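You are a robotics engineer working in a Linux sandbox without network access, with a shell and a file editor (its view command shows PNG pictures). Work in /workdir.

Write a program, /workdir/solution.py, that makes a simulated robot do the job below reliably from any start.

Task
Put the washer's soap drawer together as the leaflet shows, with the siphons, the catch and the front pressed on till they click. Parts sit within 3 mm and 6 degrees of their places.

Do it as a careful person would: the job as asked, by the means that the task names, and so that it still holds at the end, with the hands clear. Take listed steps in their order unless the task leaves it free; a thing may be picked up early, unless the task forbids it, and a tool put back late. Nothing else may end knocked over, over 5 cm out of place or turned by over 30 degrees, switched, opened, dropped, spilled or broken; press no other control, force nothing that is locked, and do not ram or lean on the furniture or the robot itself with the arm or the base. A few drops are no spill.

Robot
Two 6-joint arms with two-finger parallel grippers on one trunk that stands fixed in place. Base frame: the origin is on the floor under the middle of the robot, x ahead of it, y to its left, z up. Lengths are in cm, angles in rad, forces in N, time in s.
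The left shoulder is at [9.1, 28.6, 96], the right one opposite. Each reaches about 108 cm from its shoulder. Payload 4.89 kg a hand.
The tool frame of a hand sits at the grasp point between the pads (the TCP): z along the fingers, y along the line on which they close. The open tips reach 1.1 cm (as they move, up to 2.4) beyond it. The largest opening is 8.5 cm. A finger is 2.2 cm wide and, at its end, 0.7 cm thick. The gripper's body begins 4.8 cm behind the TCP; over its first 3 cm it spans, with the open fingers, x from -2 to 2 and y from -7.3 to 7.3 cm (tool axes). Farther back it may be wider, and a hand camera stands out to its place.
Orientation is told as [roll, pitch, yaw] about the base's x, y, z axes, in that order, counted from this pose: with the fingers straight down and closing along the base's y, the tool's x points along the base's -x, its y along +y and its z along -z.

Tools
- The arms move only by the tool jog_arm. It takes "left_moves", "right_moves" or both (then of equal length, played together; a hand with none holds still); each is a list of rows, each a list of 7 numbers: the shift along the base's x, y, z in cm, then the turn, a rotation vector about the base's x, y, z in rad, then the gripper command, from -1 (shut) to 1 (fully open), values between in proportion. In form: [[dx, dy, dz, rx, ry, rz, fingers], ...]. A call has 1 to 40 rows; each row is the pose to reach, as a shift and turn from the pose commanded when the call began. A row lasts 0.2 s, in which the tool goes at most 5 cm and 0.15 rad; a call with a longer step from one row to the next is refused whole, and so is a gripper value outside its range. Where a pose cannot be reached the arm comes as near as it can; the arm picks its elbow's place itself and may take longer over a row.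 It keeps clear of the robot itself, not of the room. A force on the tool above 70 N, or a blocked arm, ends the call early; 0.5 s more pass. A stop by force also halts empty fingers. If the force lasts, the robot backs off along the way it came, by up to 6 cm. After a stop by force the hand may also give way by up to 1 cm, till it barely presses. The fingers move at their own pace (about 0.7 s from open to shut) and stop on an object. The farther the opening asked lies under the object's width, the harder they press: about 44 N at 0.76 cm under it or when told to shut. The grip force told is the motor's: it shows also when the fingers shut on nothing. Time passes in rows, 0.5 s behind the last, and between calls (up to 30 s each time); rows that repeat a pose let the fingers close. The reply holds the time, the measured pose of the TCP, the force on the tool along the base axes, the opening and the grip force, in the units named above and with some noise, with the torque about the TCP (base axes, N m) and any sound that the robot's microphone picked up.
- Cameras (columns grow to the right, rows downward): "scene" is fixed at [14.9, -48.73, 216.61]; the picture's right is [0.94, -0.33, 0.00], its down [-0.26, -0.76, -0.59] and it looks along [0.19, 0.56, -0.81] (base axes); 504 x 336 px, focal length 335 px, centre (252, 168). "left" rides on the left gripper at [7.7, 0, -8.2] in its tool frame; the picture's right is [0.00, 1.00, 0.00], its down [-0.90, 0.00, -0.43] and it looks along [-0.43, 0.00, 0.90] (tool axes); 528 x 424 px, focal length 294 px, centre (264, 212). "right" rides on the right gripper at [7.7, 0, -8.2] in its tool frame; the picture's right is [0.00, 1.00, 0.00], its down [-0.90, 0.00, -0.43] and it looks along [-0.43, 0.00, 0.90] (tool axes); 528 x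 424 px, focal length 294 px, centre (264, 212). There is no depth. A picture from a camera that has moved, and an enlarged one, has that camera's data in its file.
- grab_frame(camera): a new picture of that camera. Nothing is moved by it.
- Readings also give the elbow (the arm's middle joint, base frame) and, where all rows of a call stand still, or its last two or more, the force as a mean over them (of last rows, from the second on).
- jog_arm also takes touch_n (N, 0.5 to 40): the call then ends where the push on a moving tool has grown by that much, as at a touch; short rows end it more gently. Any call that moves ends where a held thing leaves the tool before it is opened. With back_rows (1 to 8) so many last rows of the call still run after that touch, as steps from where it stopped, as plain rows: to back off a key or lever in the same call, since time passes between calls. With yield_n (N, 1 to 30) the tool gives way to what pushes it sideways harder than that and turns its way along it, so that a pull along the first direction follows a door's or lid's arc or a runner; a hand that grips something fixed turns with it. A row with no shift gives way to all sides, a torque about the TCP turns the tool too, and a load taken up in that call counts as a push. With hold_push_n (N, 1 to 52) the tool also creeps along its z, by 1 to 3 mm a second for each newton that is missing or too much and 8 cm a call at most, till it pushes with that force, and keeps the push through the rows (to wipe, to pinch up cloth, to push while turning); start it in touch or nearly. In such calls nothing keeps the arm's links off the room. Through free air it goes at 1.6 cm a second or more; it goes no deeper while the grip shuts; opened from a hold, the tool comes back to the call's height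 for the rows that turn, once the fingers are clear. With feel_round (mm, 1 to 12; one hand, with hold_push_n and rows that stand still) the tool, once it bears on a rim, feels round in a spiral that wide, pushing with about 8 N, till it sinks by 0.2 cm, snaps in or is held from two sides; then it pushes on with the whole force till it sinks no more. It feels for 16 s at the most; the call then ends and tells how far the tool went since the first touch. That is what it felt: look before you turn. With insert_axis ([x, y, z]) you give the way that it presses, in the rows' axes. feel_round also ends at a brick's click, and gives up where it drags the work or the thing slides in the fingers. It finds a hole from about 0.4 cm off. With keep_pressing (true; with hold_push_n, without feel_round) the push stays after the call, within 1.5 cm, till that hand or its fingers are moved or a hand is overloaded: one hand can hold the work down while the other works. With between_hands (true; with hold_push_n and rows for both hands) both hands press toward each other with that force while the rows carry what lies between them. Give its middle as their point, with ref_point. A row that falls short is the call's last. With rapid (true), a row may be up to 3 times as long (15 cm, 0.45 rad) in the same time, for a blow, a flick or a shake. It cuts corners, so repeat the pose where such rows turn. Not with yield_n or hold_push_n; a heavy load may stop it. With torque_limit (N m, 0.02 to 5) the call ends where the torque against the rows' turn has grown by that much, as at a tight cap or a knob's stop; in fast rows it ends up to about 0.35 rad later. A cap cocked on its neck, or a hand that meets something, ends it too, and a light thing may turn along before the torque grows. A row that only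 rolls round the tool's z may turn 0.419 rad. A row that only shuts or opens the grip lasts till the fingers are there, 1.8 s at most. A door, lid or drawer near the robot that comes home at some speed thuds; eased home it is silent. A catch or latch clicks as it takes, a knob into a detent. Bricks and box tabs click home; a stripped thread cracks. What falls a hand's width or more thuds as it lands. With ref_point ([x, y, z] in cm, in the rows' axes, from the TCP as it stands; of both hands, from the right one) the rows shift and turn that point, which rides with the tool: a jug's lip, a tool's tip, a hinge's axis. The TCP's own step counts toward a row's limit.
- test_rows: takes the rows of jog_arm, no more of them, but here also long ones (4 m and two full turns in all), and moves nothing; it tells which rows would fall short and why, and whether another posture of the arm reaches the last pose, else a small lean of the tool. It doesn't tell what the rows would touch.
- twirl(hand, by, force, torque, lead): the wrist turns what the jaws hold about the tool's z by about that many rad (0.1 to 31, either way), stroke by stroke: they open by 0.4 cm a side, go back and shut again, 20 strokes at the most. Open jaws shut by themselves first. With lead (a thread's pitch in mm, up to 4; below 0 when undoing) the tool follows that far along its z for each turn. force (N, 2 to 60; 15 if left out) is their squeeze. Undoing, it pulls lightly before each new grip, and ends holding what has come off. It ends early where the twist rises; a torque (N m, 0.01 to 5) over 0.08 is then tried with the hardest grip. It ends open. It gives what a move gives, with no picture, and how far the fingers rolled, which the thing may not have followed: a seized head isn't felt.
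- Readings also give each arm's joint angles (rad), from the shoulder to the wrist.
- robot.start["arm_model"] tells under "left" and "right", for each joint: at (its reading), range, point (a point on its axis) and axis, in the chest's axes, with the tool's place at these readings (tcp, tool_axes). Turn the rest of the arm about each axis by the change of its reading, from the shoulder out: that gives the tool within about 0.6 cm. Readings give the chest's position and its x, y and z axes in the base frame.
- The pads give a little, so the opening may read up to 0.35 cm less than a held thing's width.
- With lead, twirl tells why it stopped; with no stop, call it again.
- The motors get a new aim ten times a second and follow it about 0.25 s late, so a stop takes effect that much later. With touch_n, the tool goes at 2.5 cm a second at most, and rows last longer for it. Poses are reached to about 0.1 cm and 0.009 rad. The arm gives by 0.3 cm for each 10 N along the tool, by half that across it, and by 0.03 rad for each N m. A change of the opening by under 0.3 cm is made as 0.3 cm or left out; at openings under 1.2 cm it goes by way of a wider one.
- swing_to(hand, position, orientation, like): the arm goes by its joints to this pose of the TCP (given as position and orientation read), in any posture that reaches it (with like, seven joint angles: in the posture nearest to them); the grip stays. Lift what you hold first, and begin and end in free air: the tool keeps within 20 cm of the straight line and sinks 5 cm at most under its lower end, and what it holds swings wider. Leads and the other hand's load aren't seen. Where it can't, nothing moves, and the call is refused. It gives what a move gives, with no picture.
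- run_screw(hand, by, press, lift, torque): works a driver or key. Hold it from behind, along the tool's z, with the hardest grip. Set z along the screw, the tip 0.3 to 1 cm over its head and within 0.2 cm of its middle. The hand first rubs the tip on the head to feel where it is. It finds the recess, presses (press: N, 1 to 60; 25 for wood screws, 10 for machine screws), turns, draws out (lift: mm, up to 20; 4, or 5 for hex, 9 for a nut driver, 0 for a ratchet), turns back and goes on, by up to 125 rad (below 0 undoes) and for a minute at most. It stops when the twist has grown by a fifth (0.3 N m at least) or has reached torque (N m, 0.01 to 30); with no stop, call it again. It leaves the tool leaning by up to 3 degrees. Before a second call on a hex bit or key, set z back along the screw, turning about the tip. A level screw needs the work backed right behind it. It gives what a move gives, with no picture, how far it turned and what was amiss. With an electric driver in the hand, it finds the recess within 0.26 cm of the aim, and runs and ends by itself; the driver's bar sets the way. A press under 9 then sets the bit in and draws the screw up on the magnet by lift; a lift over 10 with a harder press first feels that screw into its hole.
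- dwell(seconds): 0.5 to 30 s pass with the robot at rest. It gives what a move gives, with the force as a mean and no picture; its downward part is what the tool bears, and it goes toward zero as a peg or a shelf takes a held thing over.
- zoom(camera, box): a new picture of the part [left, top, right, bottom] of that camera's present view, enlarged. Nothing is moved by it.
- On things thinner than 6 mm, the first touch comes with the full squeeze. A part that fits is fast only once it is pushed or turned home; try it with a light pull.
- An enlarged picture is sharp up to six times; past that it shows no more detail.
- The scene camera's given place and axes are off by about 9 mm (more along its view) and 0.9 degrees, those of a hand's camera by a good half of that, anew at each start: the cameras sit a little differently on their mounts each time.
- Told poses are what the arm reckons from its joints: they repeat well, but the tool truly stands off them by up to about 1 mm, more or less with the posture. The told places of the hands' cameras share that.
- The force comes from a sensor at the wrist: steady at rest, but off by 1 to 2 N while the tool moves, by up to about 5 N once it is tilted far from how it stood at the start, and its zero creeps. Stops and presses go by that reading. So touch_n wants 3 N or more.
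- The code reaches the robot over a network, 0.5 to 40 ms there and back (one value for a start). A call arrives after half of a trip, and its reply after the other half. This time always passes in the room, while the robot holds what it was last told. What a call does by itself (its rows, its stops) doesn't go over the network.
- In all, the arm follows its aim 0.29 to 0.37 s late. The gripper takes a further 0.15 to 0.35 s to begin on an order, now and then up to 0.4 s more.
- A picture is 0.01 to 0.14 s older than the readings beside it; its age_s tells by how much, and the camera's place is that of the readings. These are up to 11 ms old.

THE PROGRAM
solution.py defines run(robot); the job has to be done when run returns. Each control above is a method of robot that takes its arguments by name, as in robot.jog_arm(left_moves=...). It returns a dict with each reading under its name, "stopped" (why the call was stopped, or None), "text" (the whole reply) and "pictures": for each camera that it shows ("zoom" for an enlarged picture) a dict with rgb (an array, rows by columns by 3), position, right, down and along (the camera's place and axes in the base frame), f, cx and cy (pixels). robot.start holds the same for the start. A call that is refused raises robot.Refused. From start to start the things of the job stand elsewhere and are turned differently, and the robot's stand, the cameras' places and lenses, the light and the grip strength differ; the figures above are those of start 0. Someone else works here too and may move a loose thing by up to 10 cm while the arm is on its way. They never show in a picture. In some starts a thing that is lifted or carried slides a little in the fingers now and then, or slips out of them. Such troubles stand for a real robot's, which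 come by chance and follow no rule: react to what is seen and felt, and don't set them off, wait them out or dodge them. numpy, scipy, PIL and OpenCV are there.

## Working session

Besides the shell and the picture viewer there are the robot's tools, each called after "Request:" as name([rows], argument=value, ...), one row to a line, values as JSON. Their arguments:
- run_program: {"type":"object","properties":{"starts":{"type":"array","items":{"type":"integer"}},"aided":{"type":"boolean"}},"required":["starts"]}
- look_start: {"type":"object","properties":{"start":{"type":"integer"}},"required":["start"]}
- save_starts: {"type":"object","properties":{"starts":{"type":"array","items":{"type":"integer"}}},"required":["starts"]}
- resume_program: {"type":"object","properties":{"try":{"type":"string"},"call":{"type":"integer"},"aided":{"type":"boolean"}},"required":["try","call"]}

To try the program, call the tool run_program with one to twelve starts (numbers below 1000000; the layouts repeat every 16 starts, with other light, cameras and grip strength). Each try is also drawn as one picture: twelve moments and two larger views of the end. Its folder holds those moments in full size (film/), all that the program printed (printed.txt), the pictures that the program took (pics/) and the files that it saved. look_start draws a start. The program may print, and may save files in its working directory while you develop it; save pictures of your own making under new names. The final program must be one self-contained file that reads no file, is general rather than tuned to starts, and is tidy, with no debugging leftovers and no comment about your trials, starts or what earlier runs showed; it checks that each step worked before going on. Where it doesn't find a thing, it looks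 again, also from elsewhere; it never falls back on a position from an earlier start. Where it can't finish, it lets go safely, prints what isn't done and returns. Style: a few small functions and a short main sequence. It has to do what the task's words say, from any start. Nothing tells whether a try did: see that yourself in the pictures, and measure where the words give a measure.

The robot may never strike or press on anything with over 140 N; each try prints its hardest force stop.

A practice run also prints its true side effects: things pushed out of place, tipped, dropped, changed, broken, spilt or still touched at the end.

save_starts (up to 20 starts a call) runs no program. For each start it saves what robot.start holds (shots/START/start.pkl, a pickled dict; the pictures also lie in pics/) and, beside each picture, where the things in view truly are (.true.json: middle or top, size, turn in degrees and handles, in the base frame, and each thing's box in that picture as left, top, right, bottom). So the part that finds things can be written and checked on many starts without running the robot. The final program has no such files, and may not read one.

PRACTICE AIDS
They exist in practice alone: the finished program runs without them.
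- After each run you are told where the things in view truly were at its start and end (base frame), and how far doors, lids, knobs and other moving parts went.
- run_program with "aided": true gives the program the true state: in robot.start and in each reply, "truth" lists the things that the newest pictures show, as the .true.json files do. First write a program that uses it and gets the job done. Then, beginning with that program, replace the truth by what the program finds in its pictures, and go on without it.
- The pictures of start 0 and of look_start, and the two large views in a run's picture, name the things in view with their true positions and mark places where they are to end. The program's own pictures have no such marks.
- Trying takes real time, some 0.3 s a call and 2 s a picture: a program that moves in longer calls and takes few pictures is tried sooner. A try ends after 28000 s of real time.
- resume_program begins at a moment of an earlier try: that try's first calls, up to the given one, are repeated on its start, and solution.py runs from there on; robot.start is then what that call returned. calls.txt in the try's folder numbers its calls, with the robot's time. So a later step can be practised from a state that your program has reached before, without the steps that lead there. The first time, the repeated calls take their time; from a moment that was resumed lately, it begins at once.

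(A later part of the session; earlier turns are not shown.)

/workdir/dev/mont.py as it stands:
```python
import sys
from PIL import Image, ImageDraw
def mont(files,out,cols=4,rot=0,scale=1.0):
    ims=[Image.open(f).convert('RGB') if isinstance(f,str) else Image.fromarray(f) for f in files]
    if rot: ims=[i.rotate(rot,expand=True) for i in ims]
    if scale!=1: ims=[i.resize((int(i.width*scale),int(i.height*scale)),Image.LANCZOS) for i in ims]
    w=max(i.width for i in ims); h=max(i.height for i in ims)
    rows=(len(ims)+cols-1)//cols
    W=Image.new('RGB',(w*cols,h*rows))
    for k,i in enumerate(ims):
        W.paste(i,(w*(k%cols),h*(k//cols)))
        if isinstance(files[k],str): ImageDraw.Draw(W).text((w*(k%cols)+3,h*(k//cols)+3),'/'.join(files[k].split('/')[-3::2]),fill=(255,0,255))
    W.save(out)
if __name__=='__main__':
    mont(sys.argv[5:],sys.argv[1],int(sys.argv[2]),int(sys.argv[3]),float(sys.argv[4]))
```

```bash
cd /workdir; ls runs/005_start1/pics/*.png | xargs -n1 basename | sed 's/.png//' | tr '\n' ' '; python3 dev/mont.py /tmp/m.png 4 180 0.9 $(ls runs/005_start1/pics/0*.png | tail -n +4 | head -12); python3 dev/mont.py /tmp/m2.png 4 180 0.9 $(ls runs/005_start1/pics/0*.png | tail -n +28 | head -12)
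```

```text
000_left 000_right 000_scene 004_right 005_zoom 006_zoom 007_zoom 008_zoom 009_zoom 010_zoom 011_zoom 012_zoom 013_zoom 014_zoom 015_zoom 019_right 020_zoom 021_zoom 022_zoom 023_zoom 024_zoom 025_zoom 026_zoom 027_zoom 028_zoom 029_zoom 030_zoom 034_right 035_zoom 036_zoom 037_zoom 038_zoom 039_zoom 040_zoom 041_zoom 042_zoom 043_zoom 044_zoom 045_zoom 048_right 049_zoom 050_zoom 051_zoom 052_zoom 053_zoom 054_zoom 055_zoom 056_zoom 057_zoom 058_zoom 059_zoom 063_right 067_right 068_zoom 069_zoom 070_zoom 071_zoom 072_zoom 073_zoom 074_zoom 075_zoom 076_zoom 077_zoom 078_zoom 083_right 084_zoom 085_zoom 088_right 089_zoom 090_zoom 094_right 095_zoom 096_zoom 
```

View /tmp/m.png

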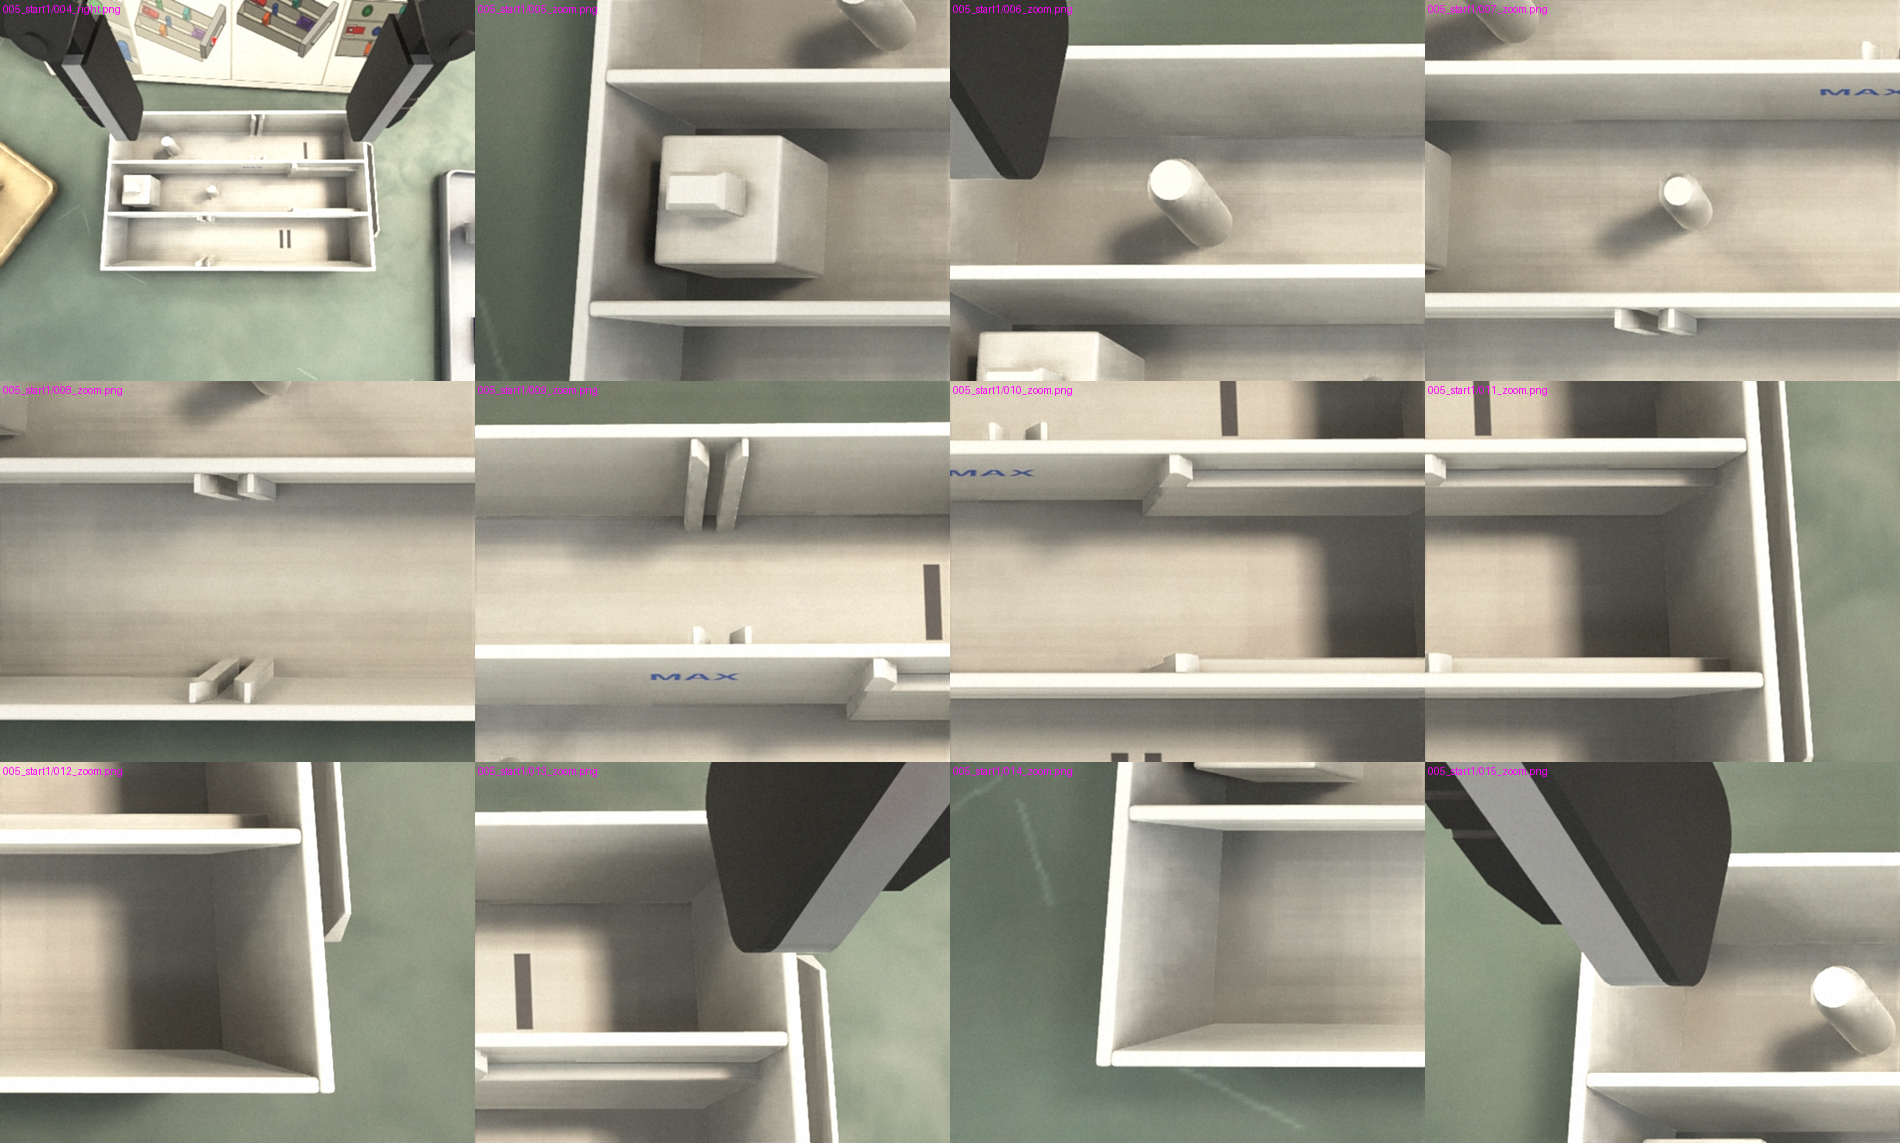

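View /tmp/m2.png

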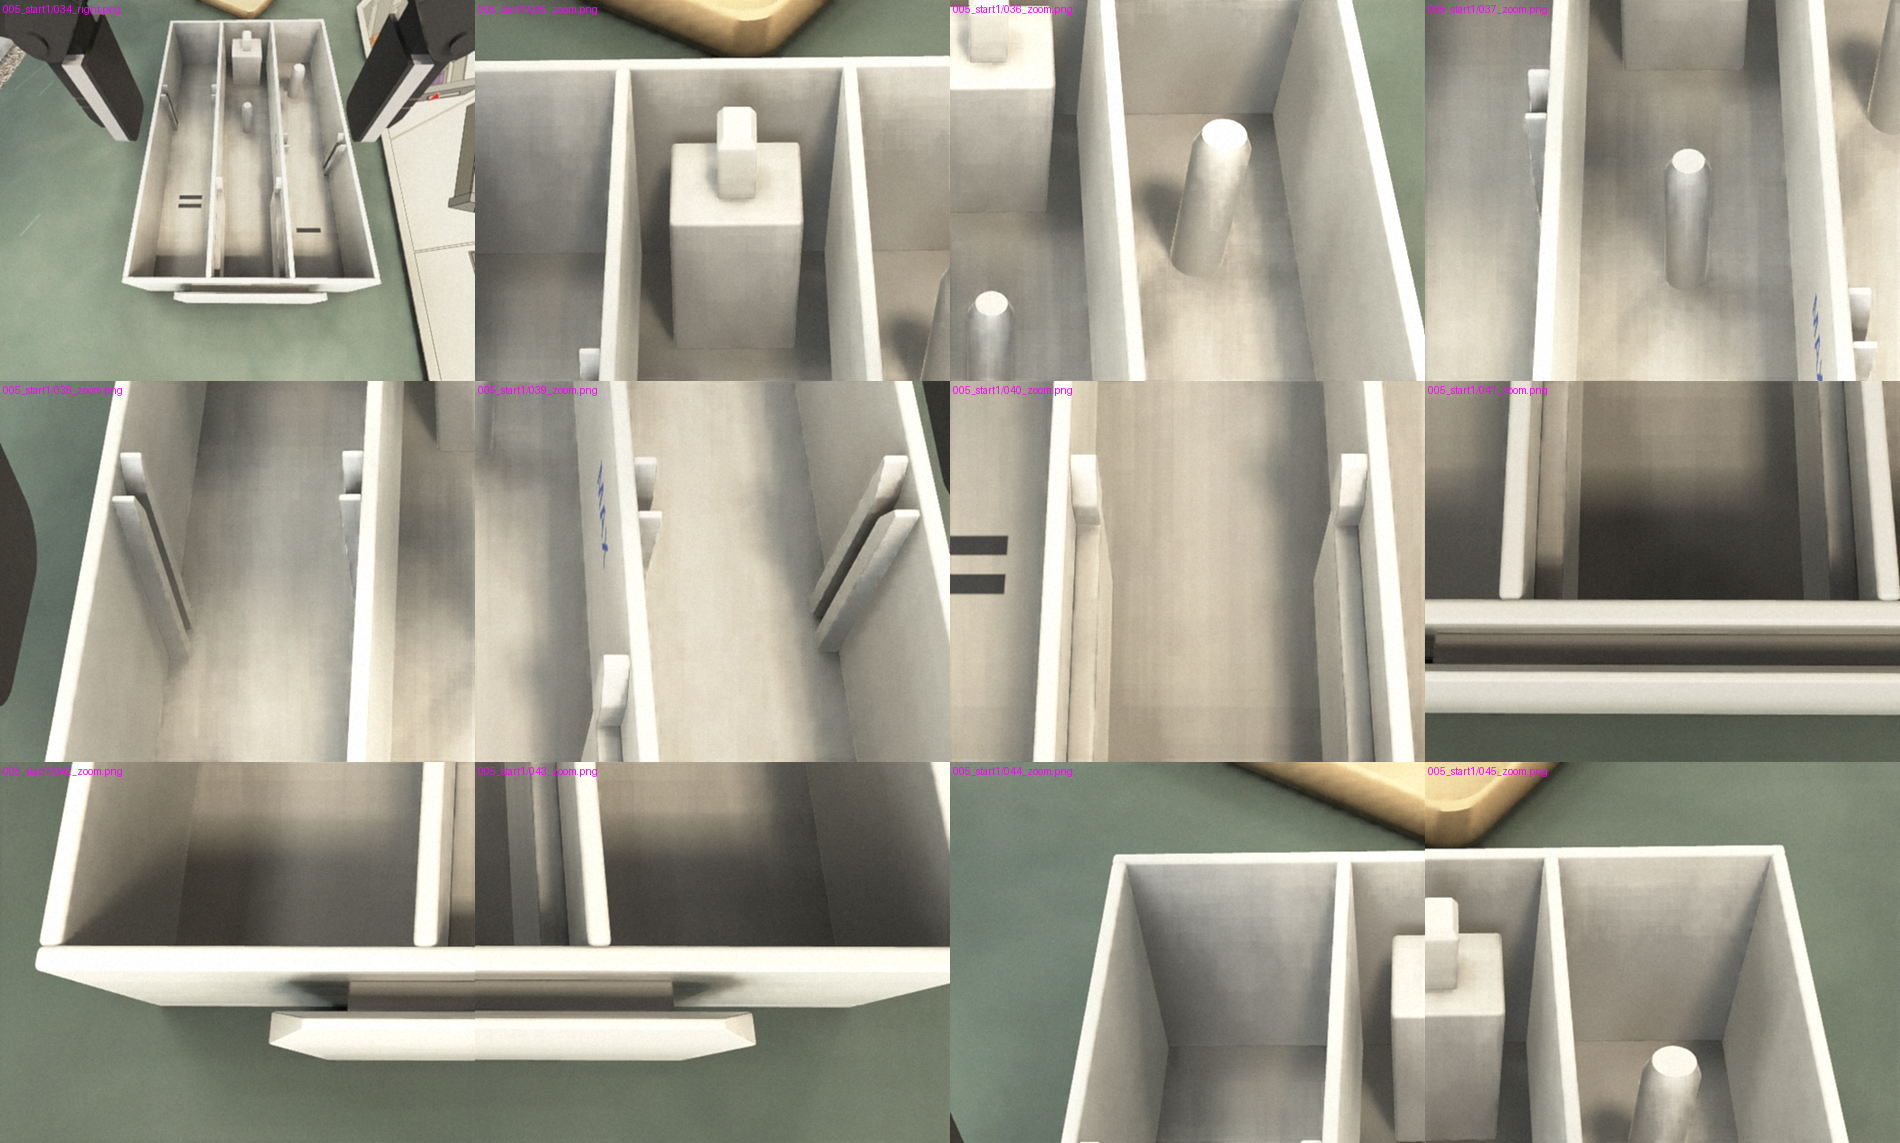

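```bash
cd /workdir
cat > dev/meas.py <<'EOF'
import numpy as np, cv2, json, glob
from scipy.spatial.transform import Rotation as Rot
from scipy.optimize import least_squares
from PIL import Image
def load(path):
    d=json.load(open(path.replace('.png','.json'))); d={k:(np.array(v) if isinstance(v,list) else v) for k,v in d.items()}
    d['rgb']=np.array(Image.open(path).convert('RGB')); d['path']=path
    return d
def camRC(p,cal):
    R=np.array([p['right'],p['down'],p['along']]).T
    u,_,vt=np.linalg.svd(R); R=u@vt
    return R@Rot.from_rotvec(cal[3:6]).as_matrix(), p['position']+R@cal[:3]
def proj(p,cal,X):
    R,C=camRC(p,cal); q=(X-C)@R
    xy=q[...,:2]/q[...,2:]
    if len(cal)>6: xy=xy*(1+cal[6]+cal[7]*(xy**2).sum(-1,keepdims=True))
    return xy*p['f']+[p['cx']-.5,p['cy']-.5]
def ray(p,cal,uv):
    R,C=camRC(p,cal); xy=(np.array(uv,float)-[p['cx']-.5,p['cy']-.5])/p['f']
    if len(cal)>6:
        x0=xy.copy()
        for _ in range(5): xy=x0/(1+cal[6]+cal[7]*(xy**2).sum())
    d=R@[xy[0],xy[1],1]; return C,d/np.linalg.norm(d)
def T(pose,X): return X@Rot.from_rotvec(pose[3:6]).as_matrix().T+pose[:3]
EOF
cat > dev/m1.py <<'EOF'
import sys; sys.path.insert(0,'/workdir/dev')
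from meas import *
import pickle
pics=[load(f) for f in sorted(glob.glob('/workdir/runs/005_start1/pics/0*.png')) if 3<int(f.split('/')[-1][:3])<80]
# rim lines: dims = L, y_out, t_side, y_div, t_div, H, t_end
def lines(d):
    L,yo,ts,yd,td,H,te,tf=d; out=[]
    xs=np.linspace(-11,11,45); ys=np.array([-6.6,-6,-5.4,-4.8,-4.2,-3.6,-3,-1.8,-1.2,-.6,0,.6,1.2,1.8,3,3.6,4.2,4.8,5.4,6,6.6])
    for s in (1,-1):
        for y,n in ((yo,1),(yo-ts,-1),(yd+td/2,1),(yd-td/2,-1)):
            out+= [(x,s*y,H,0,s*n,0) for x in xs]
        for x,n in ((L,1),(L-(te if s<0 else tf),-1)):
            out+= [(s*x,y,H,s*n,0,0) for y in ys]
    return np.array(out)
x=np.r_[80.05,-8.1,74,0,0,np.radians(-83), np.zeros(8), 12,7.35,.25,2.4,.25,5.05,.25,.25]
for p in pics: p['g']=cv2.GaussianBlur(p['rgb'].astype(np.float32).mean(2),(0,0),0.8)
for it,rng in enumerate([.5,.5,.3,.2,.12,.1,.08,.08]):
    obs=[]
    Ls=lines(x[14:])
    for p in pics:
        if it<3 and p['f']>400: continue
        X=T(x,Ls[:,:3]); u=proj(p,x[6:14],X)
        D=np.cross(Ls[:,3:],[0,0,1]); t=proj(p,x[6:14],T(x,Ls[:,:3]+.01*D))-u; t/=np.linalg.norm(t,axis=1)[:,None]
        n=np.c_[t[:,1],-t[:,0]]; o=proj(p,x[6:14],T(x,Ls[:,:3]+.01*Ls[:,3:]))-u; n*=np.sign((n*o).sum(1))[:,None]
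        K=max(2,int(rng*p['f']/22)); s=np.arange(-K-1,K+2)
        pts=(u[:,None]+n[:,None]*s[None,:,None]).astype(np.float32)
        ok=(pts[...,0]>1).all(1)&(pts[...,0]<526).all(1)&(pts[...,1]>1).all(1)&(pts[...,1]<422).all(1)
        pr=cv2.remap(p['g'],pts[...,0],pts[...,1],cv2.INTER_LINEAR)
        g=pr[:,:-2]-pr[:,2:]; k=g[:,1:-1].argmax(1)+1; i=np.arange(len(k))
        a,b,c=g[i,k-1],g[i,k],g[i,k+1]; ok&=(b>12)&(b>=a)&(b>=c)&(pr.max(1)>170)
        off=s[1:-1][k]+.5*(a-c)/(a-2*b+c-1e-6)
        obs.append((p,np.where(ok)[0],(u+n*off[:,None])[ok],n[ok]))
    def res(x):
        Ls=lines(x[14:]); X=T(x,Ls[:,:3])
        r=[((proj(p,x[6:14],X[i])-u)*n).sum(1)*22/p['f']*10 for p,i,u,n in obs]
        res.r=r
        w=1e3 if it<4 else 0.01
        return np.r_[np.concatenate(r),(x[19]-5.05)*1e3,(x[14:]-[12,7.35,.25,2.4,.25,5.05,.25,.25])*w,x[12:14]*w*100]
    x=least_squares(res,x,loss='soft_l1',f_scale=rng*1.0).x
    r=np.concatenate(res.r); print(it,len(r),np.median(abs(r)).round(3),x.round(4).tolist())
for (p,i,u,n),r in zip(obs,res.r):
    if p['f']<400: print(p['path'][-14:],len(r),np.median(abs(r)).round(3))
pickle.dump(x,open('/workdir/dev/cal005.pkl','wb'))
EOF
time python3 dev/m1.py
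```

```text
0 1786 0.546 [80.1045, -8.0256, 74.0983, 0.0176, -0.0097, -1.4434, -0.0962, 0.3287, 0.2243, 0.0069, 0.0162, -0.0028, 0.0, 0.0, 12.0002, 7.35, 0.3084, 2.3793, 0.2511, 5.05, 0.2501, 0.25]
1 2292 0.262 [80.0857, -8.0133, 74.0293, 0.0045, -0.0019, -1.4457, 0.1835, 0.3284, 0.6676, 0.0052, 0.0115, -0.0011, -0.0, -0.0, 12.0001, 7.3501, 0.3096, 2.3996, 0.3345, 5.05, 0.2501, 0.2502]
2 2368 0.208 [80.0851, -8.0236, 74.0137, 0.0038, -0.0017, -1.4469, 0.2284, 0.3122, 0.7172, 0.0047, 0.01, -0.0002, -0.0, -0.0, 12.0, 7.3501, 0.3195, 2.3999, 0.3232, 5.05, 0.25, 0.2502]
3 6135 0.163 [80.0813, -8.0209, 73.9451, 0.0047, -0.0019, -1.4476, 0.2436, 0.2319, 0.7656, 0.0028, 0.0097, 0.0006, -0.0, -0.0, 12.0005, 7.35, 0.3095, 2.3985, 0.2989, 5.05, 0.25, 0.2504]
4 6132 0.134 [80.0803, -8.0105, 74.1657, 0.004, -0.0021, -1.4471, 0.2418, 0.3603, 0.4032, 0.0071, 0.0101, 0.0, -0.0186, 0.0122, 12.289, 7.5345, 0.3259, 2.4612, 0.3055, 5.05, 0.3262, 0.3351]
5 6259 0.134 [80.0817, -8.0196, 74.1876, 0.004, -0.0018, -1.447, 0.244, 0.3802, 0.3838, 0.0078, 0.01, -0.0002, -0.0209, 0.0127, 12.3229, 7.5521, 0.3271, 2.4672, 0.3063, 5.05, 0.3386, 0.355]
6 6238 0.129 [80.0813, -8.0182, 74.2049, 0.0038, -0.002, -1.4471, 0.2486, 0.401, 0.3801, 0.0085, 0.0099, -0.0002, -0.0228, 0.0128, 12.3397, 7.5608, 0.3264, 2.4711, 0.3049, 5.05, 0.3502, 0.3426]
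7 6217 0.127 [80.0808, -8.0129, 74.2158, 0.0037, -0.0021, -1.4471, 0.2478, 0.4177, 0.3942, 0.0091, 0.0099, -0.0003, -0.0243, 0.0121, 12.3509, 7.5639, 0.3263, 2.4721, 0.305, 5.05, 0.3668, 0.335]
/004_right.png 327 0.21
/019_right.png 335 0.202
/034_right.png 412 0.117
/048_right.png 395 0.254
/063_right.png 441 0.242
/067_right.png 373 0.178
real	0m5.623s
user	0m6.963s
sys	0m0.439s
```

```bash
cd /workdir; cat > dev/m2.py <<'EOF'
exec(open('/workdir/dev/m1.py').read().split("x=np.r_[80.05")[0])
x0=np.array([80.0813, -8.0209, 73.9451, 0.0047, -0.0019, -1.4476, 0.2436, 0.2319, 0.7656, 0.0028, 0.0097, 0.0006])
grp=[];g=-1
for p in pics:
    p['g']=cv2.GaussianBlur(p['rgb'].astype(np.float32).mean(2),(0,0),0.8)
    if p['f']<400: g+=1
    p['v']=g
NV=g+1
x=np.r_[np.tile(x0[6:12],NV),0,0,12,7.35,.3,2.4,.3,5.1,.3,.3,0,0]
pose=x0[:6]
cal=lambda x,p: np.r_[x[6*p['v']:6*p['v']+6],x[6*NV:6*NV+2]]
for it,rng in enumerate([.15,.1,.08,.08]):
    obs=[]; Ls=lines(x[6*NV+2:6*NV+10])
    for p in pics:
        if p['f']<400 and p['v']!=4: continue
        c=cal(x,p)
        X=T(pose,Ls[:,:3]); u=proj(p,c,X)
        D=np.cross(Ls[:,3:],[0,0,1]); t=proj(p,c,T(pose,Ls[:,:3]+.01*D))-u; t/=np.linalg.norm(t,axis=1)[:,None]
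        n=np.c_[t[:,1],-t[:,0]]; o=proj(p,c,T(pose,Ls[:,:3]+.01*Ls[:,3:]))-u; n*=np.sign((n*o).sum(1))[:,None]
        K=max(2,int(rng*p['f']/22)); s=np.arange(-K-1,K+2)
        pts=(u[:,None]+n[:,None]*s[None,:,None]).astype(np.float32)
        ok=(pts[...,0]>1).all(1)&(pts[...,0]<526).all(1)&(pts[...,1]>1).all(1)&(pts[...,1]<422).all(1)
        pr=cv2.remap(p['g'],pts[...,0],pts[...,1],cv2.INTER_LINEAR)
        g=pr[:,:-2]-pr[:,2:]; k=g[:,1:-1].argmax(1)+1; i=np.arange(len(k))
        a,b,c_=g[i,k-1],g[i,k],g[i,k+1]; ok&=(b>12)&(b>=a)&(b>=c_)&(pr.max(1)>170)
        off=s[1:-1][k]+.5*(a-c_)/(a-2*b+c_-1e-6)
        R,C=camRC(p,c); Nw=Ls[:,3:]@Rot.from_rotvec(pose[3:]).as_matrix().T
        facing=((C-X)*Nw).sum(1)/np.linalg.norm(C-X,axis=1)
        obs.append((p,np.where(ok)[0],(u+n*off[:,None])[ok],n[ok],facing[ok]))
    def res(x):
        d=x[6*NV+2:6*NV+10]; Ls=lines(d); X=T(pose,Ls[:,:3])
        r=[((proj(p,cal(x,p),X[i])-u)*n).sum(1)*22/p['f']*10 for p,i,u,n,fa in obs]
        res.r=r
        return np.r_[np.concatenate(r),(d[5]-5.1)*1e3,(d[1]-7.35)*1e3,x[6*NV]*FW,x[-2:]]
    FW=float(sys.argv[1])
    x=least_squares(res,x,loss='soft_l1',f_scale=.1).x; res(x)
    r=np.concatenate(res.r); print(it,len(r),np.median(abs(r)).round(3),x[6*NV:].round(4).tolist())
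print(x[:6*NV].reshape(-1,6).round(4))
fa=np.concatenate([o[4] for o in obs])
for lo in np.arange(-.9,.9,.2):
    m=(fa>lo)&(fa<lo+.2)
    if m.any(): print(round(lo,1),m.sum(),np.median(r[m]).round(3),np.median(abs(r[m]-np.median(r[m]))).round(3))
pickle.dump((pose,[np.r_[x[6*v:6*v+6],x[6*NV:6*NV+2]] for v in range(NV)]),open('/workdir/dev/cal005.pkl','wb'))
EOF
time python3 dev/m2.py 0.01;  python3 dev/m2.py 1e4
```

```text
0 4269 0.06 [-0.0009, -0.001, 12.0011, 7.35, 0.3039, 2.4008, 0.2924, 5.1, 0.3404, 0.3019, 0.0, 0.0]
1 4386 0.057 [0.0011, -0.0011, 12.0032, 7.35, 0.3036, 2.4009, 0.2916, 5.1, 0.3274, 0.3101, 0.0, 0.0]
2 4424 0.056 [0.0, -0.0007, 12.0028, 7.35, 0.3035, 2.4015, 0.2905, 5.1, 0.331, 0.3104, 0.0, 0.0]
3 4394 0.055 [0.0006, -0.0008, 12.0033, 7.35, 0.3034, 2.4015, 0.2905, 5.1, 0.3424, 0.3104, 0.0, 0.0]
[[ 7.040e-02  2.280e-01  7.407e-01  2.600e-03  1.590e-02  2.100e-03]
 [ 2.438e-01  2.633e-01  8.367e-01  2.300e-03  9.000e-03  2.000e-04]
 [ 1.948e-01  2.738e-01  7.289e-01  2.000e-03  1.190e-02  7.000e-04]
 [ 2.571e-01  3.261e-01  7.706e-01  1.700e-03  8.300e-03 -2.000e-03]
 [ 8.900e-02  2.838e-01  7.204e-01  4.900e-03  1.400e-02  2.200e-03]
 [ 2.168e-01  3.725e-01  7.451e-01  5.300e-03  1.100e-02  8.000e-04]]
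-0.9 329 -0.117 0.059
-0.7 157 -0.204 0.183
-0.5 366 -0.001 0.094
-0.3 759 0.007 0.031
-0.1 974 0.008 0.033
0.1 767 0.011 0.041
0.3 351 -0.002 0.11
0.5 173 -0.256 0.249
0.7 367 -0.101 0.058
0 4269 0.06 [-0.0, -0.0014, 12.0018, 7.35, 0.3039, 2.4006, 0.2924, 5.1, 0.3402, 0.3019, 0.0, 0.0]
1 4385 0.057 [0.0, -0.0005, 12.0021, 7.35, 0.3036, 2.4011, 0.2917, 5.1, 0.3273, 0.3101, 0.0, 0.0]
2 4425 0.056 [-0.0, -0.0007, 12.0026, 7.35, 0.3035, 2.4015, 0.2905, 5.1, 0.327, 0.3105, 0.0, 0.0]
3 4404 0.055 [0.0, -0.0004, 12.0015, 7.35, 0.3034, 2.4016, 0.2905, 5.1, 0.3223, 0.3105, 0.0, 0.0]
[[ 7.620e-02  2.369e-01  7.525e-01  3.000e-03  1.580e-02  2.100e-03]
 [ 2.615e-01  2.693e-01  8.415e-01  2.600e-03  8.500e-03  2.000e-04]
 [ 1.962e-01  2.720e-01  7.410e-01  1.900e-03  1.180e-02  7.000e-04]
 [ 2.569e-01  3.295e-01  7.848e-01  1.800e-03  8.300e-03 -2.000e-03]
 [ 9.450e-02  3.040e-01  7.286e-01  5.500e-03  1.400e-02  2.200e-03]
 [ 2.140e-01  3.907e-01  7.585e-01  5.800e-03  1.110e-02  8.000e-04]]
-0.9 328 -0.126 0.053
-0.7 157 -0.206 0.184
-0.5 364 -0.003 0.083
-0.3 760 0.005 0.033
-0.1 988 0.01 0.036
0.1 767 0.012 0.04
0.3 350 -0.004 0.1
0.5 172 -0.26 0.247
0.7 367 -0.11 0.057
real	0m6.756s
user	0m9.608s
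sys	0m0.174s
```

```bash
cd /workdir; python3 dev/mont.py /tmp/m.png 4 180 0.9 runs/005_start1/pics/{020,021,022,024,025,055,056,057,073,074,084,085,089,090,095,096}_zoom.png
```

```text
(no output)
```

View /tmp/m.png

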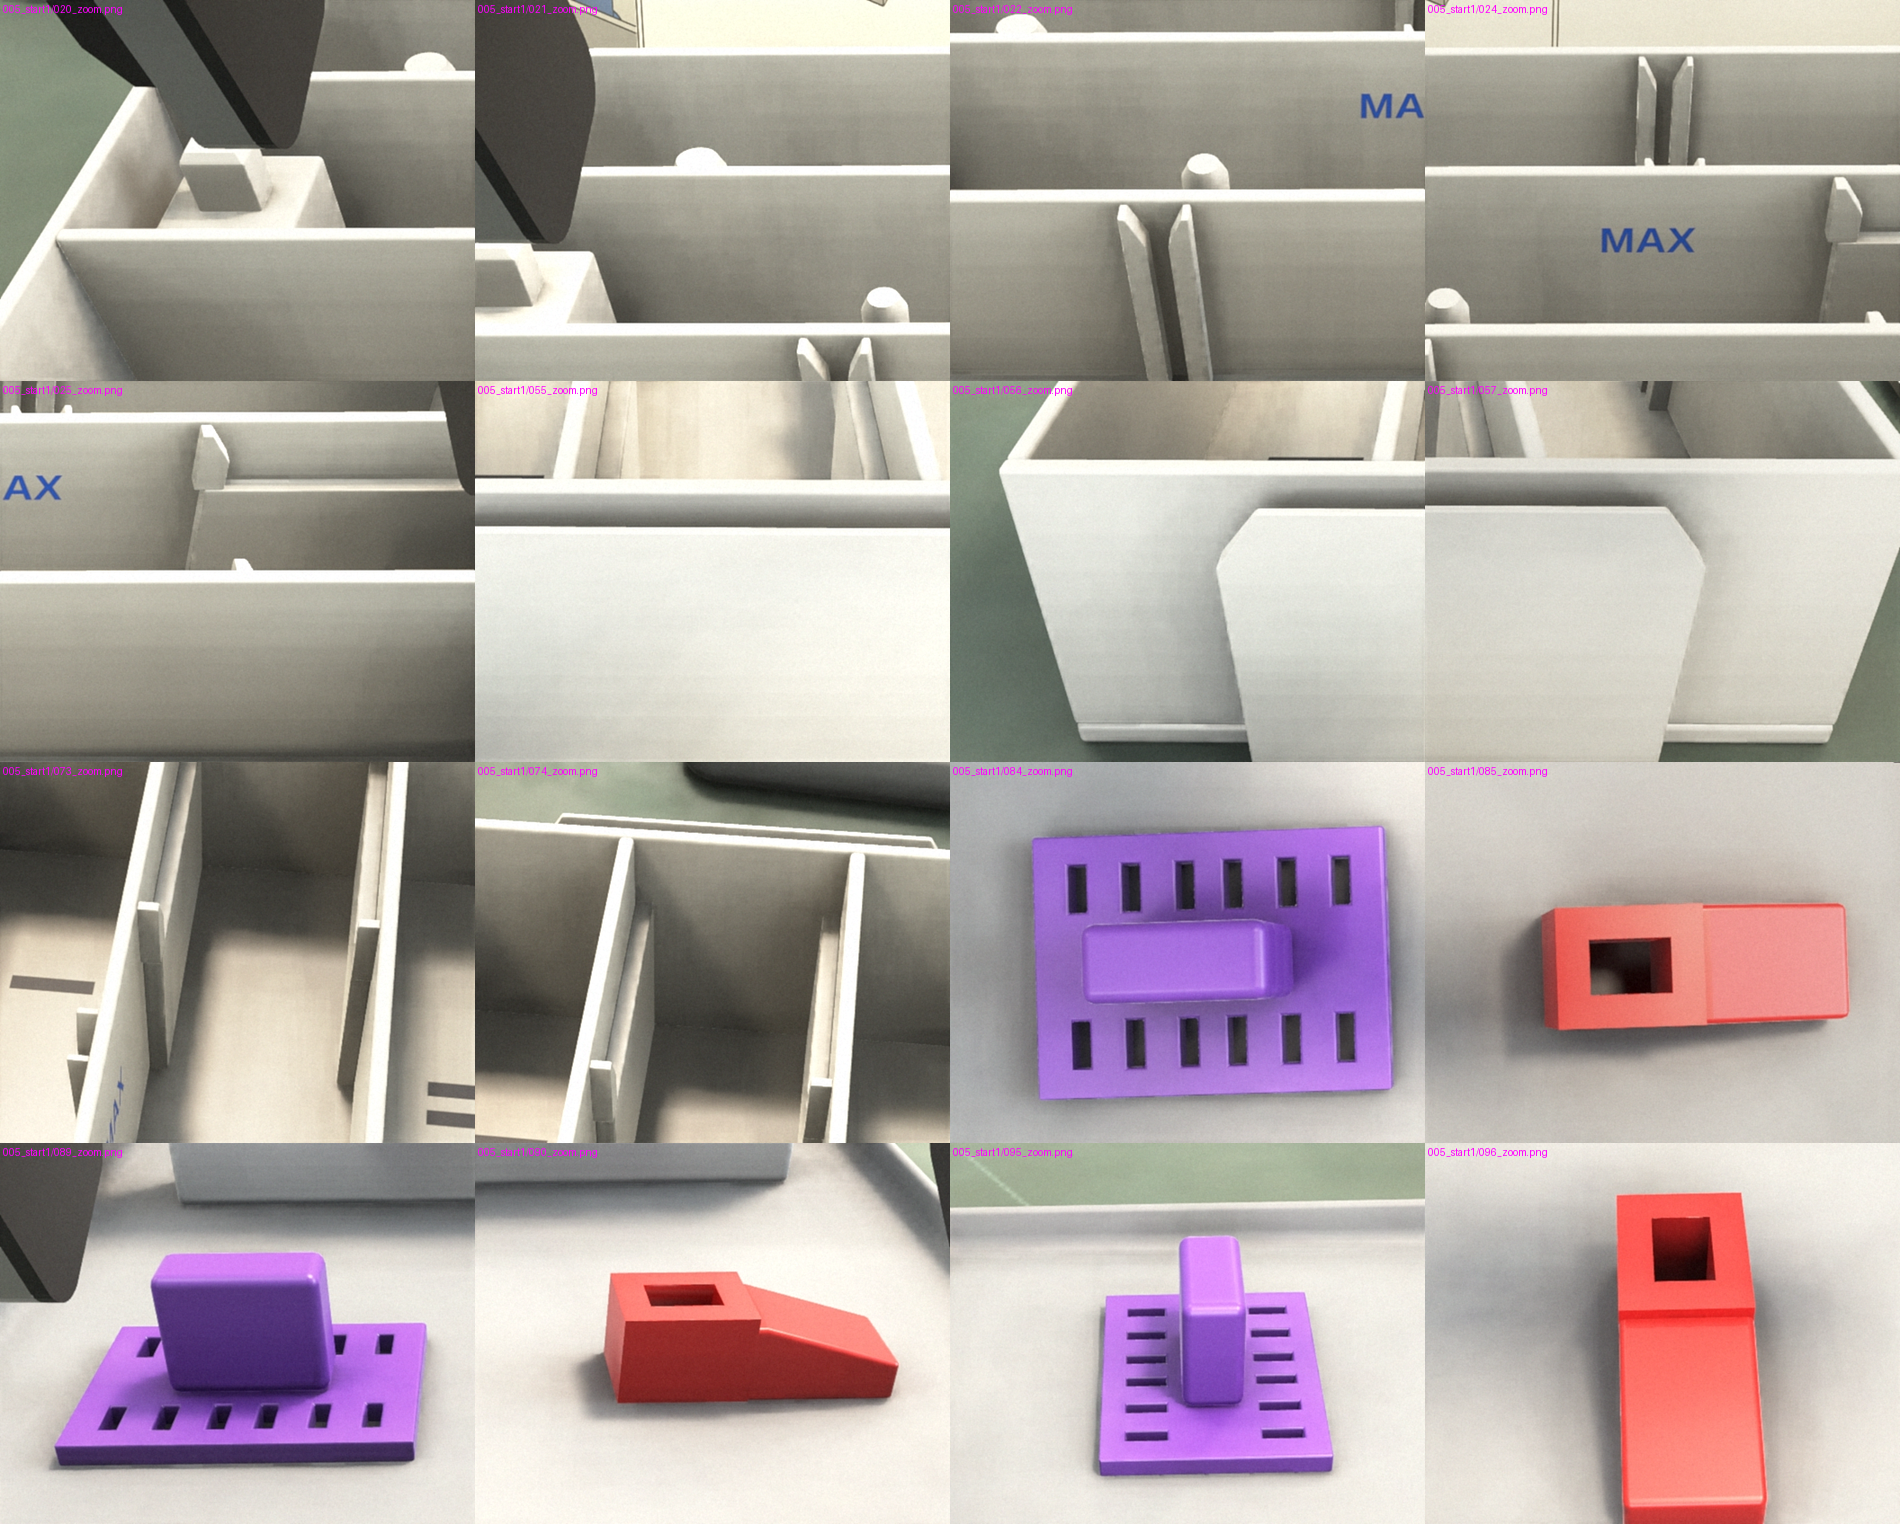

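```bash
cd /workdir; cat > dev/m3.py <<'EOF'
import sys; sys.path.insert(0,'/workdir/dev')
from meas import *
import pickle
pose,cals=pickle.load(open('/workdir/dev/cal005.pkl','rb'))
def view(n): return sum(n>=k for k in (19,34,48,63,67))
def rayt(n,X,Y):
    p=load(f'/workdir/runs/005_start1/pics/{n:03d}_zoom.png')
    u=528-(X%475)/0.9-.5; v=424-(Y%381)/0.9-.5
    C,d=ray(p,cals[view(n)],(u,v)); R=Rot.from_rotvec(pose[3:]).as_matrix()
    return R.T@(C-pose[:3]),R.T@d
def tri(name,*ps):
    A=np.zeros((3,3));b=np.zeros(3);rs=[rayt(*p) for p in ps]
    for C,d in rs: M=np.eye(3)-np.outer(d,d);A+=M;b+=M@C
    X=np.linalg.solve(A,b); print(name,X.round(3),[np.linalg.norm(np.cross(X-C,d)).round(3) for C,d in rs])
def on(name,ax,val,*p):
    C,d=rayt(*p); print(name,(C+d*(val-C[ax])/d[ax]).round(3))
tri('green',(6,1171,179),(15,1834,987),(36,1224,132),(21,699,157))
tri('blue',(7,1678,190),(37,1688,161),(22,1205,164))
tri('block -x+y',(5,663,136),(35,800,143))
tri('block +x+y',(5,783,136),(35,802,225),(20,323,157))
tri('block +x-y',(5,779,264),(35,670,225))
tri('block -x-y',(5,656,264),(35,672,143))
tri('peg -x+y',(5,668,175),(35,751,107))
tri('peg +x-y',(5,726,201),(35,721,141))
tri('pegfoot +x-y',(5,745,214),(35,718,198),(20,262,211))
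on('pegfoot -x-y',2,3.9,20,200,211)
for p in [(1119,206),(1126,206),(1146,232),(1168,232),(1183,206),(1190,206),(1118,222)]: on('orange rib',1,-2.95,22,*p)
for p in [(1639,60),(1645,60),(1656,83),(1673,83),(1686,60),(1692,60)]: on('teal rib',1,6.65,24,*p)
tri('teal rib top inner corner',(24,1641,61),(39,1835-950,457),(9,694,448))
for p in [(202,432),(211,432),(229,460),(224,489),(193,489),(300,491)]: on('stop',1,1.85,25,*p)
tri('stop corner',(25,193,489),(10,1166,485))
tri('stop corner2',(25,224,489),(10,1189,486),(40,1337,527))
tri('T top',(56,1258,510),(42,301,1018))
tri('T shoulder',(56,1217,568),(42,270,1043))
tri('T top',(57,1666,508),(43,725,1018))
tri('T shoulder',(57,1705,566),(43,756,1043))
on('T back shoulder',2,3.9,42,272,1013)
on('neck',0,12.0,42,348,981); on('neck',0,12.0,43,673,981)
on('floor',0,12.0,56,1080,724)
EOF
python3 dev/m3.py
```

```text
green [-6.963  4.785  3.924] [np.float64(0.018), np.float64(0.014), np.float64(0.019), np.float64(0.03)]
blue [-2.497  0.007  3.854] [np.float64(0.027), np.float64(0.019), np.float64(0.019)]
block -x+y [-10.993   1.399   3.879] [np.float64(0.011), np.float64(0.011)]
block +x+y [-8.391  1.376  3.89 ] [np.float64(0.005), np.float64(0.023), np.float64(0.026)]
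block +x-y [-8.316 -1.391  3.948] [np.float64(0.002), np.float64(0.002)]
block -x-y [-10.93   -1.387   3.955] [np.float64(0.003), np.float64(0.003)]
peg -x+y [-10.235   0.298   5.195] [np.float64(0.006), np.float64(0.006)]
peg +x-y [-8.949 -0.294  5.355] [np.float64(0.037), np.float64(0.037)]
pegfoot +x-y [-9.104 -0.361  3.968] [np.float64(0.038), np.float64(0.026), np.float64(0.016)]
pegfoot -x-y [-10.345  -0.288   3.9  ]
orange rib [-3.528 -2.95   5.36 ]
orange rib [-3.412 -2.95   5.36 ]
orange rib [-3.153 -2.95   4.78 ]
orange rib [-2.781 -2.95   4.779]
orange rib [-2.468 -2.95   5.357]
orange rib [-2.352 -2.95   5.357]
orange rib [-3.595 -2.95   5.007]
teal rib [1.385 6.65  5.165]
teal rib [1.518 6.65  5.165]
teal rib [1.783 6.65  4.609]
teal rib [2.165 6.65  4.608]
teal rib [2.424 6.65  5.161]
teal rib [2.557 6.65  5.161]
teal rib top inner corner [1.441 6.73  5.095] [np.float64(0.008), np.float64(0.085), np.float64(0.082)]
stop [5.046 1.85  5.123]
stop [5.22  1.85  5.123]
stop [5.677 1.85  4.474]
stop [5.693 1.85  3.775]
stop [5.068 1.85  3.776]
stop [7.235 1.85  3.72 ]
stop corner [5.172 1.906 3.741] [np.float64(0.09), np.float64(0.09)]
stop corner2 [5.724 1.88  3.76 ] [np.float64(0.024), np.float64(0.03), np.float64(0.012)]
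T top [12.524 -3.918  4.904] [np.float64(0.015), np.float64(0.015)]
T shoulder [12.776 -4.472  4.172] [np.float64(0.004), np.float64(0.004)]
T top [12.519  3.919  4.903] [np.float64(0.007), np.float64(0.007)]
T shoulder [12.763  4.481  4.179] [np.float64(0.006), np.float64(0.006)]
T back shoulder [12.388 -4.545  3.9  ]
neck [12.    -3.522  4.104]
neck [12.     3.525  4.087]
floor [12.    -7.256  0.593]
```

```bash
cd /workdir; cat > dev/fitdims.py <<'EOF'
"""parametric dimension fit (dev)"""
import sys; sys.path.insert(0,'/workdir/dev')
from meas import *
from scipy.spatial import ConvexHull
from itertools import product
def box(x,y,z,r=0.0):
    x,y,z=sorted(x),sorted(y),sorted(z)
    return np.array(list(product(*[(a+r,b-r) for a,b in (x,y,z)])),float), r
def lathe(x,y,prof,n=24):
    a=np.arange(n)*2*np.pi/n
    return np.concatenate([np.c_[x+r*np.cos(a),y+r*np.sin(a),np.full(n,z)] for r,z in prof]),0.0
def loft(*levels):
    return np.array([(x,y,z) for xs,ys,z in levels for x in xs for y in ys],float),0.0
def prism(xz,ys): return np.array([(x,y,z) for x,z in xz for y in ys],float),0.0
class Solid:
    def __init__(s,blocks,spacing=.1):
        s.planes=[]; S=[]
        for bi,(V,r) in enumerate(blocks):
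            h=ConvexHull(V); eq=h.equations
            s.planes.append(np.unique(np.round(eq-[0,0,0,r],5),axis=0))
            for f,nb in enumerate(h.neighbors):
                for k,g in enumerate(nb):
                    if g>f and eq[f,:3]@eq[g,:3]<.9999:
                        a,b=np.delete(h.simplices[f],k); n=max(1,int(np.linalg.norm(V[a]-V[b])/spacing))
                        for t in (np.arange(n)+.5)/n: S.append([bi,a,b,t,r,*eq[f,:3],*eq[g,:3]])
        S=np.array(S); s.bi,s.a,s.b=S[:,:3].astype(int).T; s.t=S[:,3:4]; s.r=S[:,4:5]; s.n1=S[:,5:8]; s.n2=S[:,8:11]
        s.P,s.D=s.points(blocks)
    def points(s,blocks):
        off=np.cumsum([0]+[len(V) for V,r in blocks]); V=np.concatenate([V for V,r in blocks])
        A,B=V[off[s.bi]+s.a],V[off[s.bi]+s.b]; s.rr=np.array([r for V,r in blocks])[s.bi][:,None]
        return A+(B-A)*s.t,(B-A)/np.linalg.norm(B-A,axis=1)[:,None]
    def hits(s,c,X,lo,hi):
        d=X-c; hit=np.zeros(len(X),bool)
        for pl in s.planes:
            den=d@pl[:,:3].T; num=-(pl[:,:3]@c+pl[:,3]); t=num/np.where(abs(den)<1e-9,1e-9,den)
            hit|=np.maximum(np.where(den<0,t,-9).max(1),lo)<np.minimum(np.where(den>=0,t,9).min(1),hi)
        return hit
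    def edges(s,c):
        v=s.P-c; f1=(s.n1*v).sum(1)<0; f2=(s.n2*v).sum(1)<0
        mid=s.n1+s.n2; mid/=np.linalg.norm(mid,axis=1)[:,None]
        n=np.cross(s.D,v); n/=np.linalg.norm(n,axis=1)[:,None]; n*=np.sign((n*mid).sum(1))[:,None]
        sil=f1!=f2; cre=f1&f2&((s.n1*s.n2).sum(1)<.9)&(s.r[:,0]<.07)
        n=np.where(sil[:,None],n,mid); i=np.where(sil|cre)[0]
        X=s.P[i]+n[i]*(s.r[i]*np.where(sil[i],1,1.45)[:,None]+.03)
        vis=~s.hits(c,X,0,1.0); outer=~s.hits(c,X,0,3.0)
        return i[vis],n[i[vis]],sil[i[vis]],outer[vis]
def fit(make,par,free,pics,poses,rngs,only_outer=False,fit_pose=False,thr=8,out='/tmp/m.png',cols=4,show=None,prior=0.3):
    """poses: one pose per picture group (p['grp']); p['cal'] per picture"""
    poses=np.array(poses,float); par=dict(par); p0=np.array([par[k] for k in free])
    for p in pics: p['sm']=cv2.GaussianBlur(p['rgb'].astype(np.float32),(0,0),1.0)
    for rng in rngs:
        S=Solid(make(par)); obs=[]
        for p in pics:
            pose=poses[p['grp']]; R,C=camRC(p,p['cal']); c=Rot.from_rotvec(pose[3:]).as_matrix().T@(C-pose[:3])
            i,N,sil,outer=S.edges(c)
            if only_outer: i,N=i[outer],N[outer]
            X=S.P[i]+N*S.r[i]; u=proj(p,p['cal'],T(pose,X)); t=proj(p,p['cal'],T(pose,X+.01*S.D[i]))-u; t/=np.linalg.norm(t,axis=1)[:,None]
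            n=np.c_[t[:,1],-t[:,0]]; sc=np.linalg.norm(X-c,axis=1).mean()/p['f']
            K=max(2,int(rng/sc)); s=np.arange(-K-1,K+2); pts=(u[:,None]+n[:,None]*s[None,:,None]).astype(np.float32)
            ok=(pts[...,0]>1).all(1)&(pts[...,0]<526).all(1)&(pts[...,1]>1).all(1)&(pts[...,1]<422).all(1)
            pr=cv2.remap(p['sm'],pts[...,0],pts[...,1],cv2.INTER_LINEAR)
            g=np.linalg.norm(pr[:,:-2]-pr[:,2:],axis=2); k=g[:,1:-1].argmax(1)+1; j=np.arange(len(k))
            a,b,c_=g[j,k-1],g[j,k],g[j,k+1]; ok&=(b>thr)&(b>=a)&(b>=c_)
            off=s[1:-1][k]+.5*(a-c_)/(a-2*b+c_-1e-6)
            obs.append((p,i[ok],N[ok],(u+n*off[:,None])[ok],n[ok],sc,u))
        def res(x):
            q=dict(par); q.update(zip(free,x)); P,_=S.points(make(q)); ps=poses+(x[len(free):].reshape(-1,6) if fit_pose else 0)
            res.r=np.concatenate([((proj(p,p['cal'],T(ps[p['grp']],P[i]+N*S.rr[i]))-u)*n).sum(1)*sc*10 for p,i,N,u,n,sc,_ in obs])
            return np.r_[res.r,(x[:len(free)]-p0)*prior,(x[len(free):].reshape(-1,6)*[.1,.1,.1,fit_pose*5,fit_pose*5,1]).ravel()]
        x=least_squares(res,np.r_[[par[k] for k in free],np.zeros(poses.size*bool(fit_pose))],loss='cauchy',f_scale=rng*1.5,max_nfev=12).x
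        par.update(zip(free,x)); res(x)
        if fit_pose: poses=poses+x[len(free):].reshape(-1,6)
    print(len(res.r),'med',np.median(abs(res.r)).round(3),{k:round(float(par[k]),3) for k in free})
    ims=[]
    for p,i,N,um,n,sc,u in obs:
        if show and not any(f'{k:03d}_' in p['path'][-14:] for k in show): continue
        im=p['rgb'].copy()
        for q in u:
            if abs(q).max()<2000: cv2.circle(im,tuple(int(v) for v in q*16),14,(255,0,0) if im[212,264,0]<1.5*im[212,264,1] else (0,0,255),-1,cv2.LINE_AA,4)
        ims.append(im)
    from mont import mont; mont(ims,out,cols,180,0.85)
    return par,poses
EOF
cat > dev/m4.py <<'EOF'
from fitdims import *
import pickle
pose,cals=pickle.load(open('/workdir/dev/cal005.pkl','rb'))
pics=[]
for f in sorted(glob.glob('/workdir/runs/005_start1/pics/0*zoom.png')):
    n=int(f.split('/')[-1][:3])
    if n<80: p=load(f); p['cal']=cals[sum(n>=k for k in (19,34,48,63,67))]; p['grp']=0; pics.append(p)
par=dict(gx=-7,gy=4.8,gr=.58,gt=.42,gz=3.9,gz2=3.5,bx=-2.5,br=.45,bt=.3,bz=3.9,bz2=3.5,k0=-11,k1=-8.4,kw=1.4,kz=3.9,
 px=-9.7,pl=.6,pw=.35,ptl=.5,ptw=.27,pz=5.2,pz2=4.9,ox=-3,tx=2,gap=.2,gap2=.45,rw=.6,rd=.4,rz=5.1,rz2=4.5,s0=5.1,s1=5.7,s2=5.25,sz=5.1,sz2=4.5,lz=3.75,ld=.4,
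 T0=12.42,T1=12.78,Tw=4.48,Tw2=3.92,Tz=4.9,Tz2=4.18,Tt0=12.45,Tt1=12.52,nw=3.52,nz=4.1,fl=.3)
def make(q):
    globals().update(q)
    B=[box((-12,12),(-7.35,7.35),(0,fl),.05)]
    B+=[box((-11.7,11.7),(y-.15,y+.15),(0,5.1),.06) for y in (-7.2,-2.4,2.4,7.2)]
    B+=[box((x-.15,x+.15),(-7.35,7.35),(0,5.1),.06) for x in (-11.85,11.85)]
    B+=[lathe(gx,gy,[(gr,.2),(gr,gz2),(gt,gz)]),lathe(bx,0,[(br,.2),(br,bz2),(bt,bz)]),box((k0,k1),(-kw,kw),(0,kz),.06)]
    B+=[loft(((px-pl,px+pl),(-pw,pw),3.8),((px-pl,px+pl),(-pw,pw),pz2),((px-ptl,px+ptl),(-ptw,ptw),pz))]
    for x,y in ((ox,-4.8),(tx,4.8)):
        for s in (1,-1):
            for w in (1,-1):
                B.append(prism([(x+s*gap,.2),(x+s*gap,rz2),(x+s*gap2,rz),(x+s*rw,rz),(x+s*rw,.2)],(y+w*2.3,y+w*(2.25-rd))))
    for w in (1,-1):
        B.append(prism([(s0,lz),(s1,lz),(s1,sz2),(s2,sz),(s0,sz)],(w*2.3,w*(2.25-ld))))
        B.append(box((s0,11.75),(w*2.3,w*(2.25-ld)),(.2,lz)))
    B+=[loft(((T0,T1),(-Tw,Tw),0),((T0,T1),(-Tw,Tw),Tz2),((Tt0,Tt1),(-Tw2,Tw2),Tz)),box((11.9,12.5),(-nw,nw),(0,nz))]
    return B
fit(make,par,list(par),pics,[pose],[.15,.1,.06,.05],show=[5,6,9,10,20,22,24,25,35,37,42,56])
EOF
cd dev; time python3 m4.py
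```

```text
33188 med 0.074 {'gx': -7.014, 'gy': 4.807, 'gr': 0.601, 'gt': 0.461, 'gz': 3.839, 'gz2': 3.53, 'bx': -2.508, 'br': 0.449, 'bt': 0.309, 'bz': 3.843, 'bz2': 3.564, 'k0': -11.023, 'k1': -8.393, 'kw': 1.397, 'kz': 3.883, 'px': -9.706, 'pl': 0.598, 'pw': 0.394, 'ptl': 0.499, 'ptw': 0.392, 'pz': 5.235, 'pz2': 4.973, 'ox': -3.004, 'tx': 1.997, 'gap': 0.192, 'gap2': 0.469, 'rw': 0.599, 'rd': 0.399, 'rz': 5.023, 'rz2': 4.405, 's0': 5.103, 's1': 5.694, 's2': 5.308, 'sz': 5.024, 'sz2': 4.433, 'lz': 3.716, 'ld': 0.39, 'T0': 12.388, 'T1': 12.789, 'Tw': 4.487, 'Tw2': 3.907, 'Tz': 4.927, 'Tz2': 4.163, 'Tt0': 12.528, 'Tt1': 12.528, 'nw': 3.491, 'nz': 4.153, 'fl': 0.217}
real	0m40.260s
user	1m2.380s
sys	0m1.062s
```

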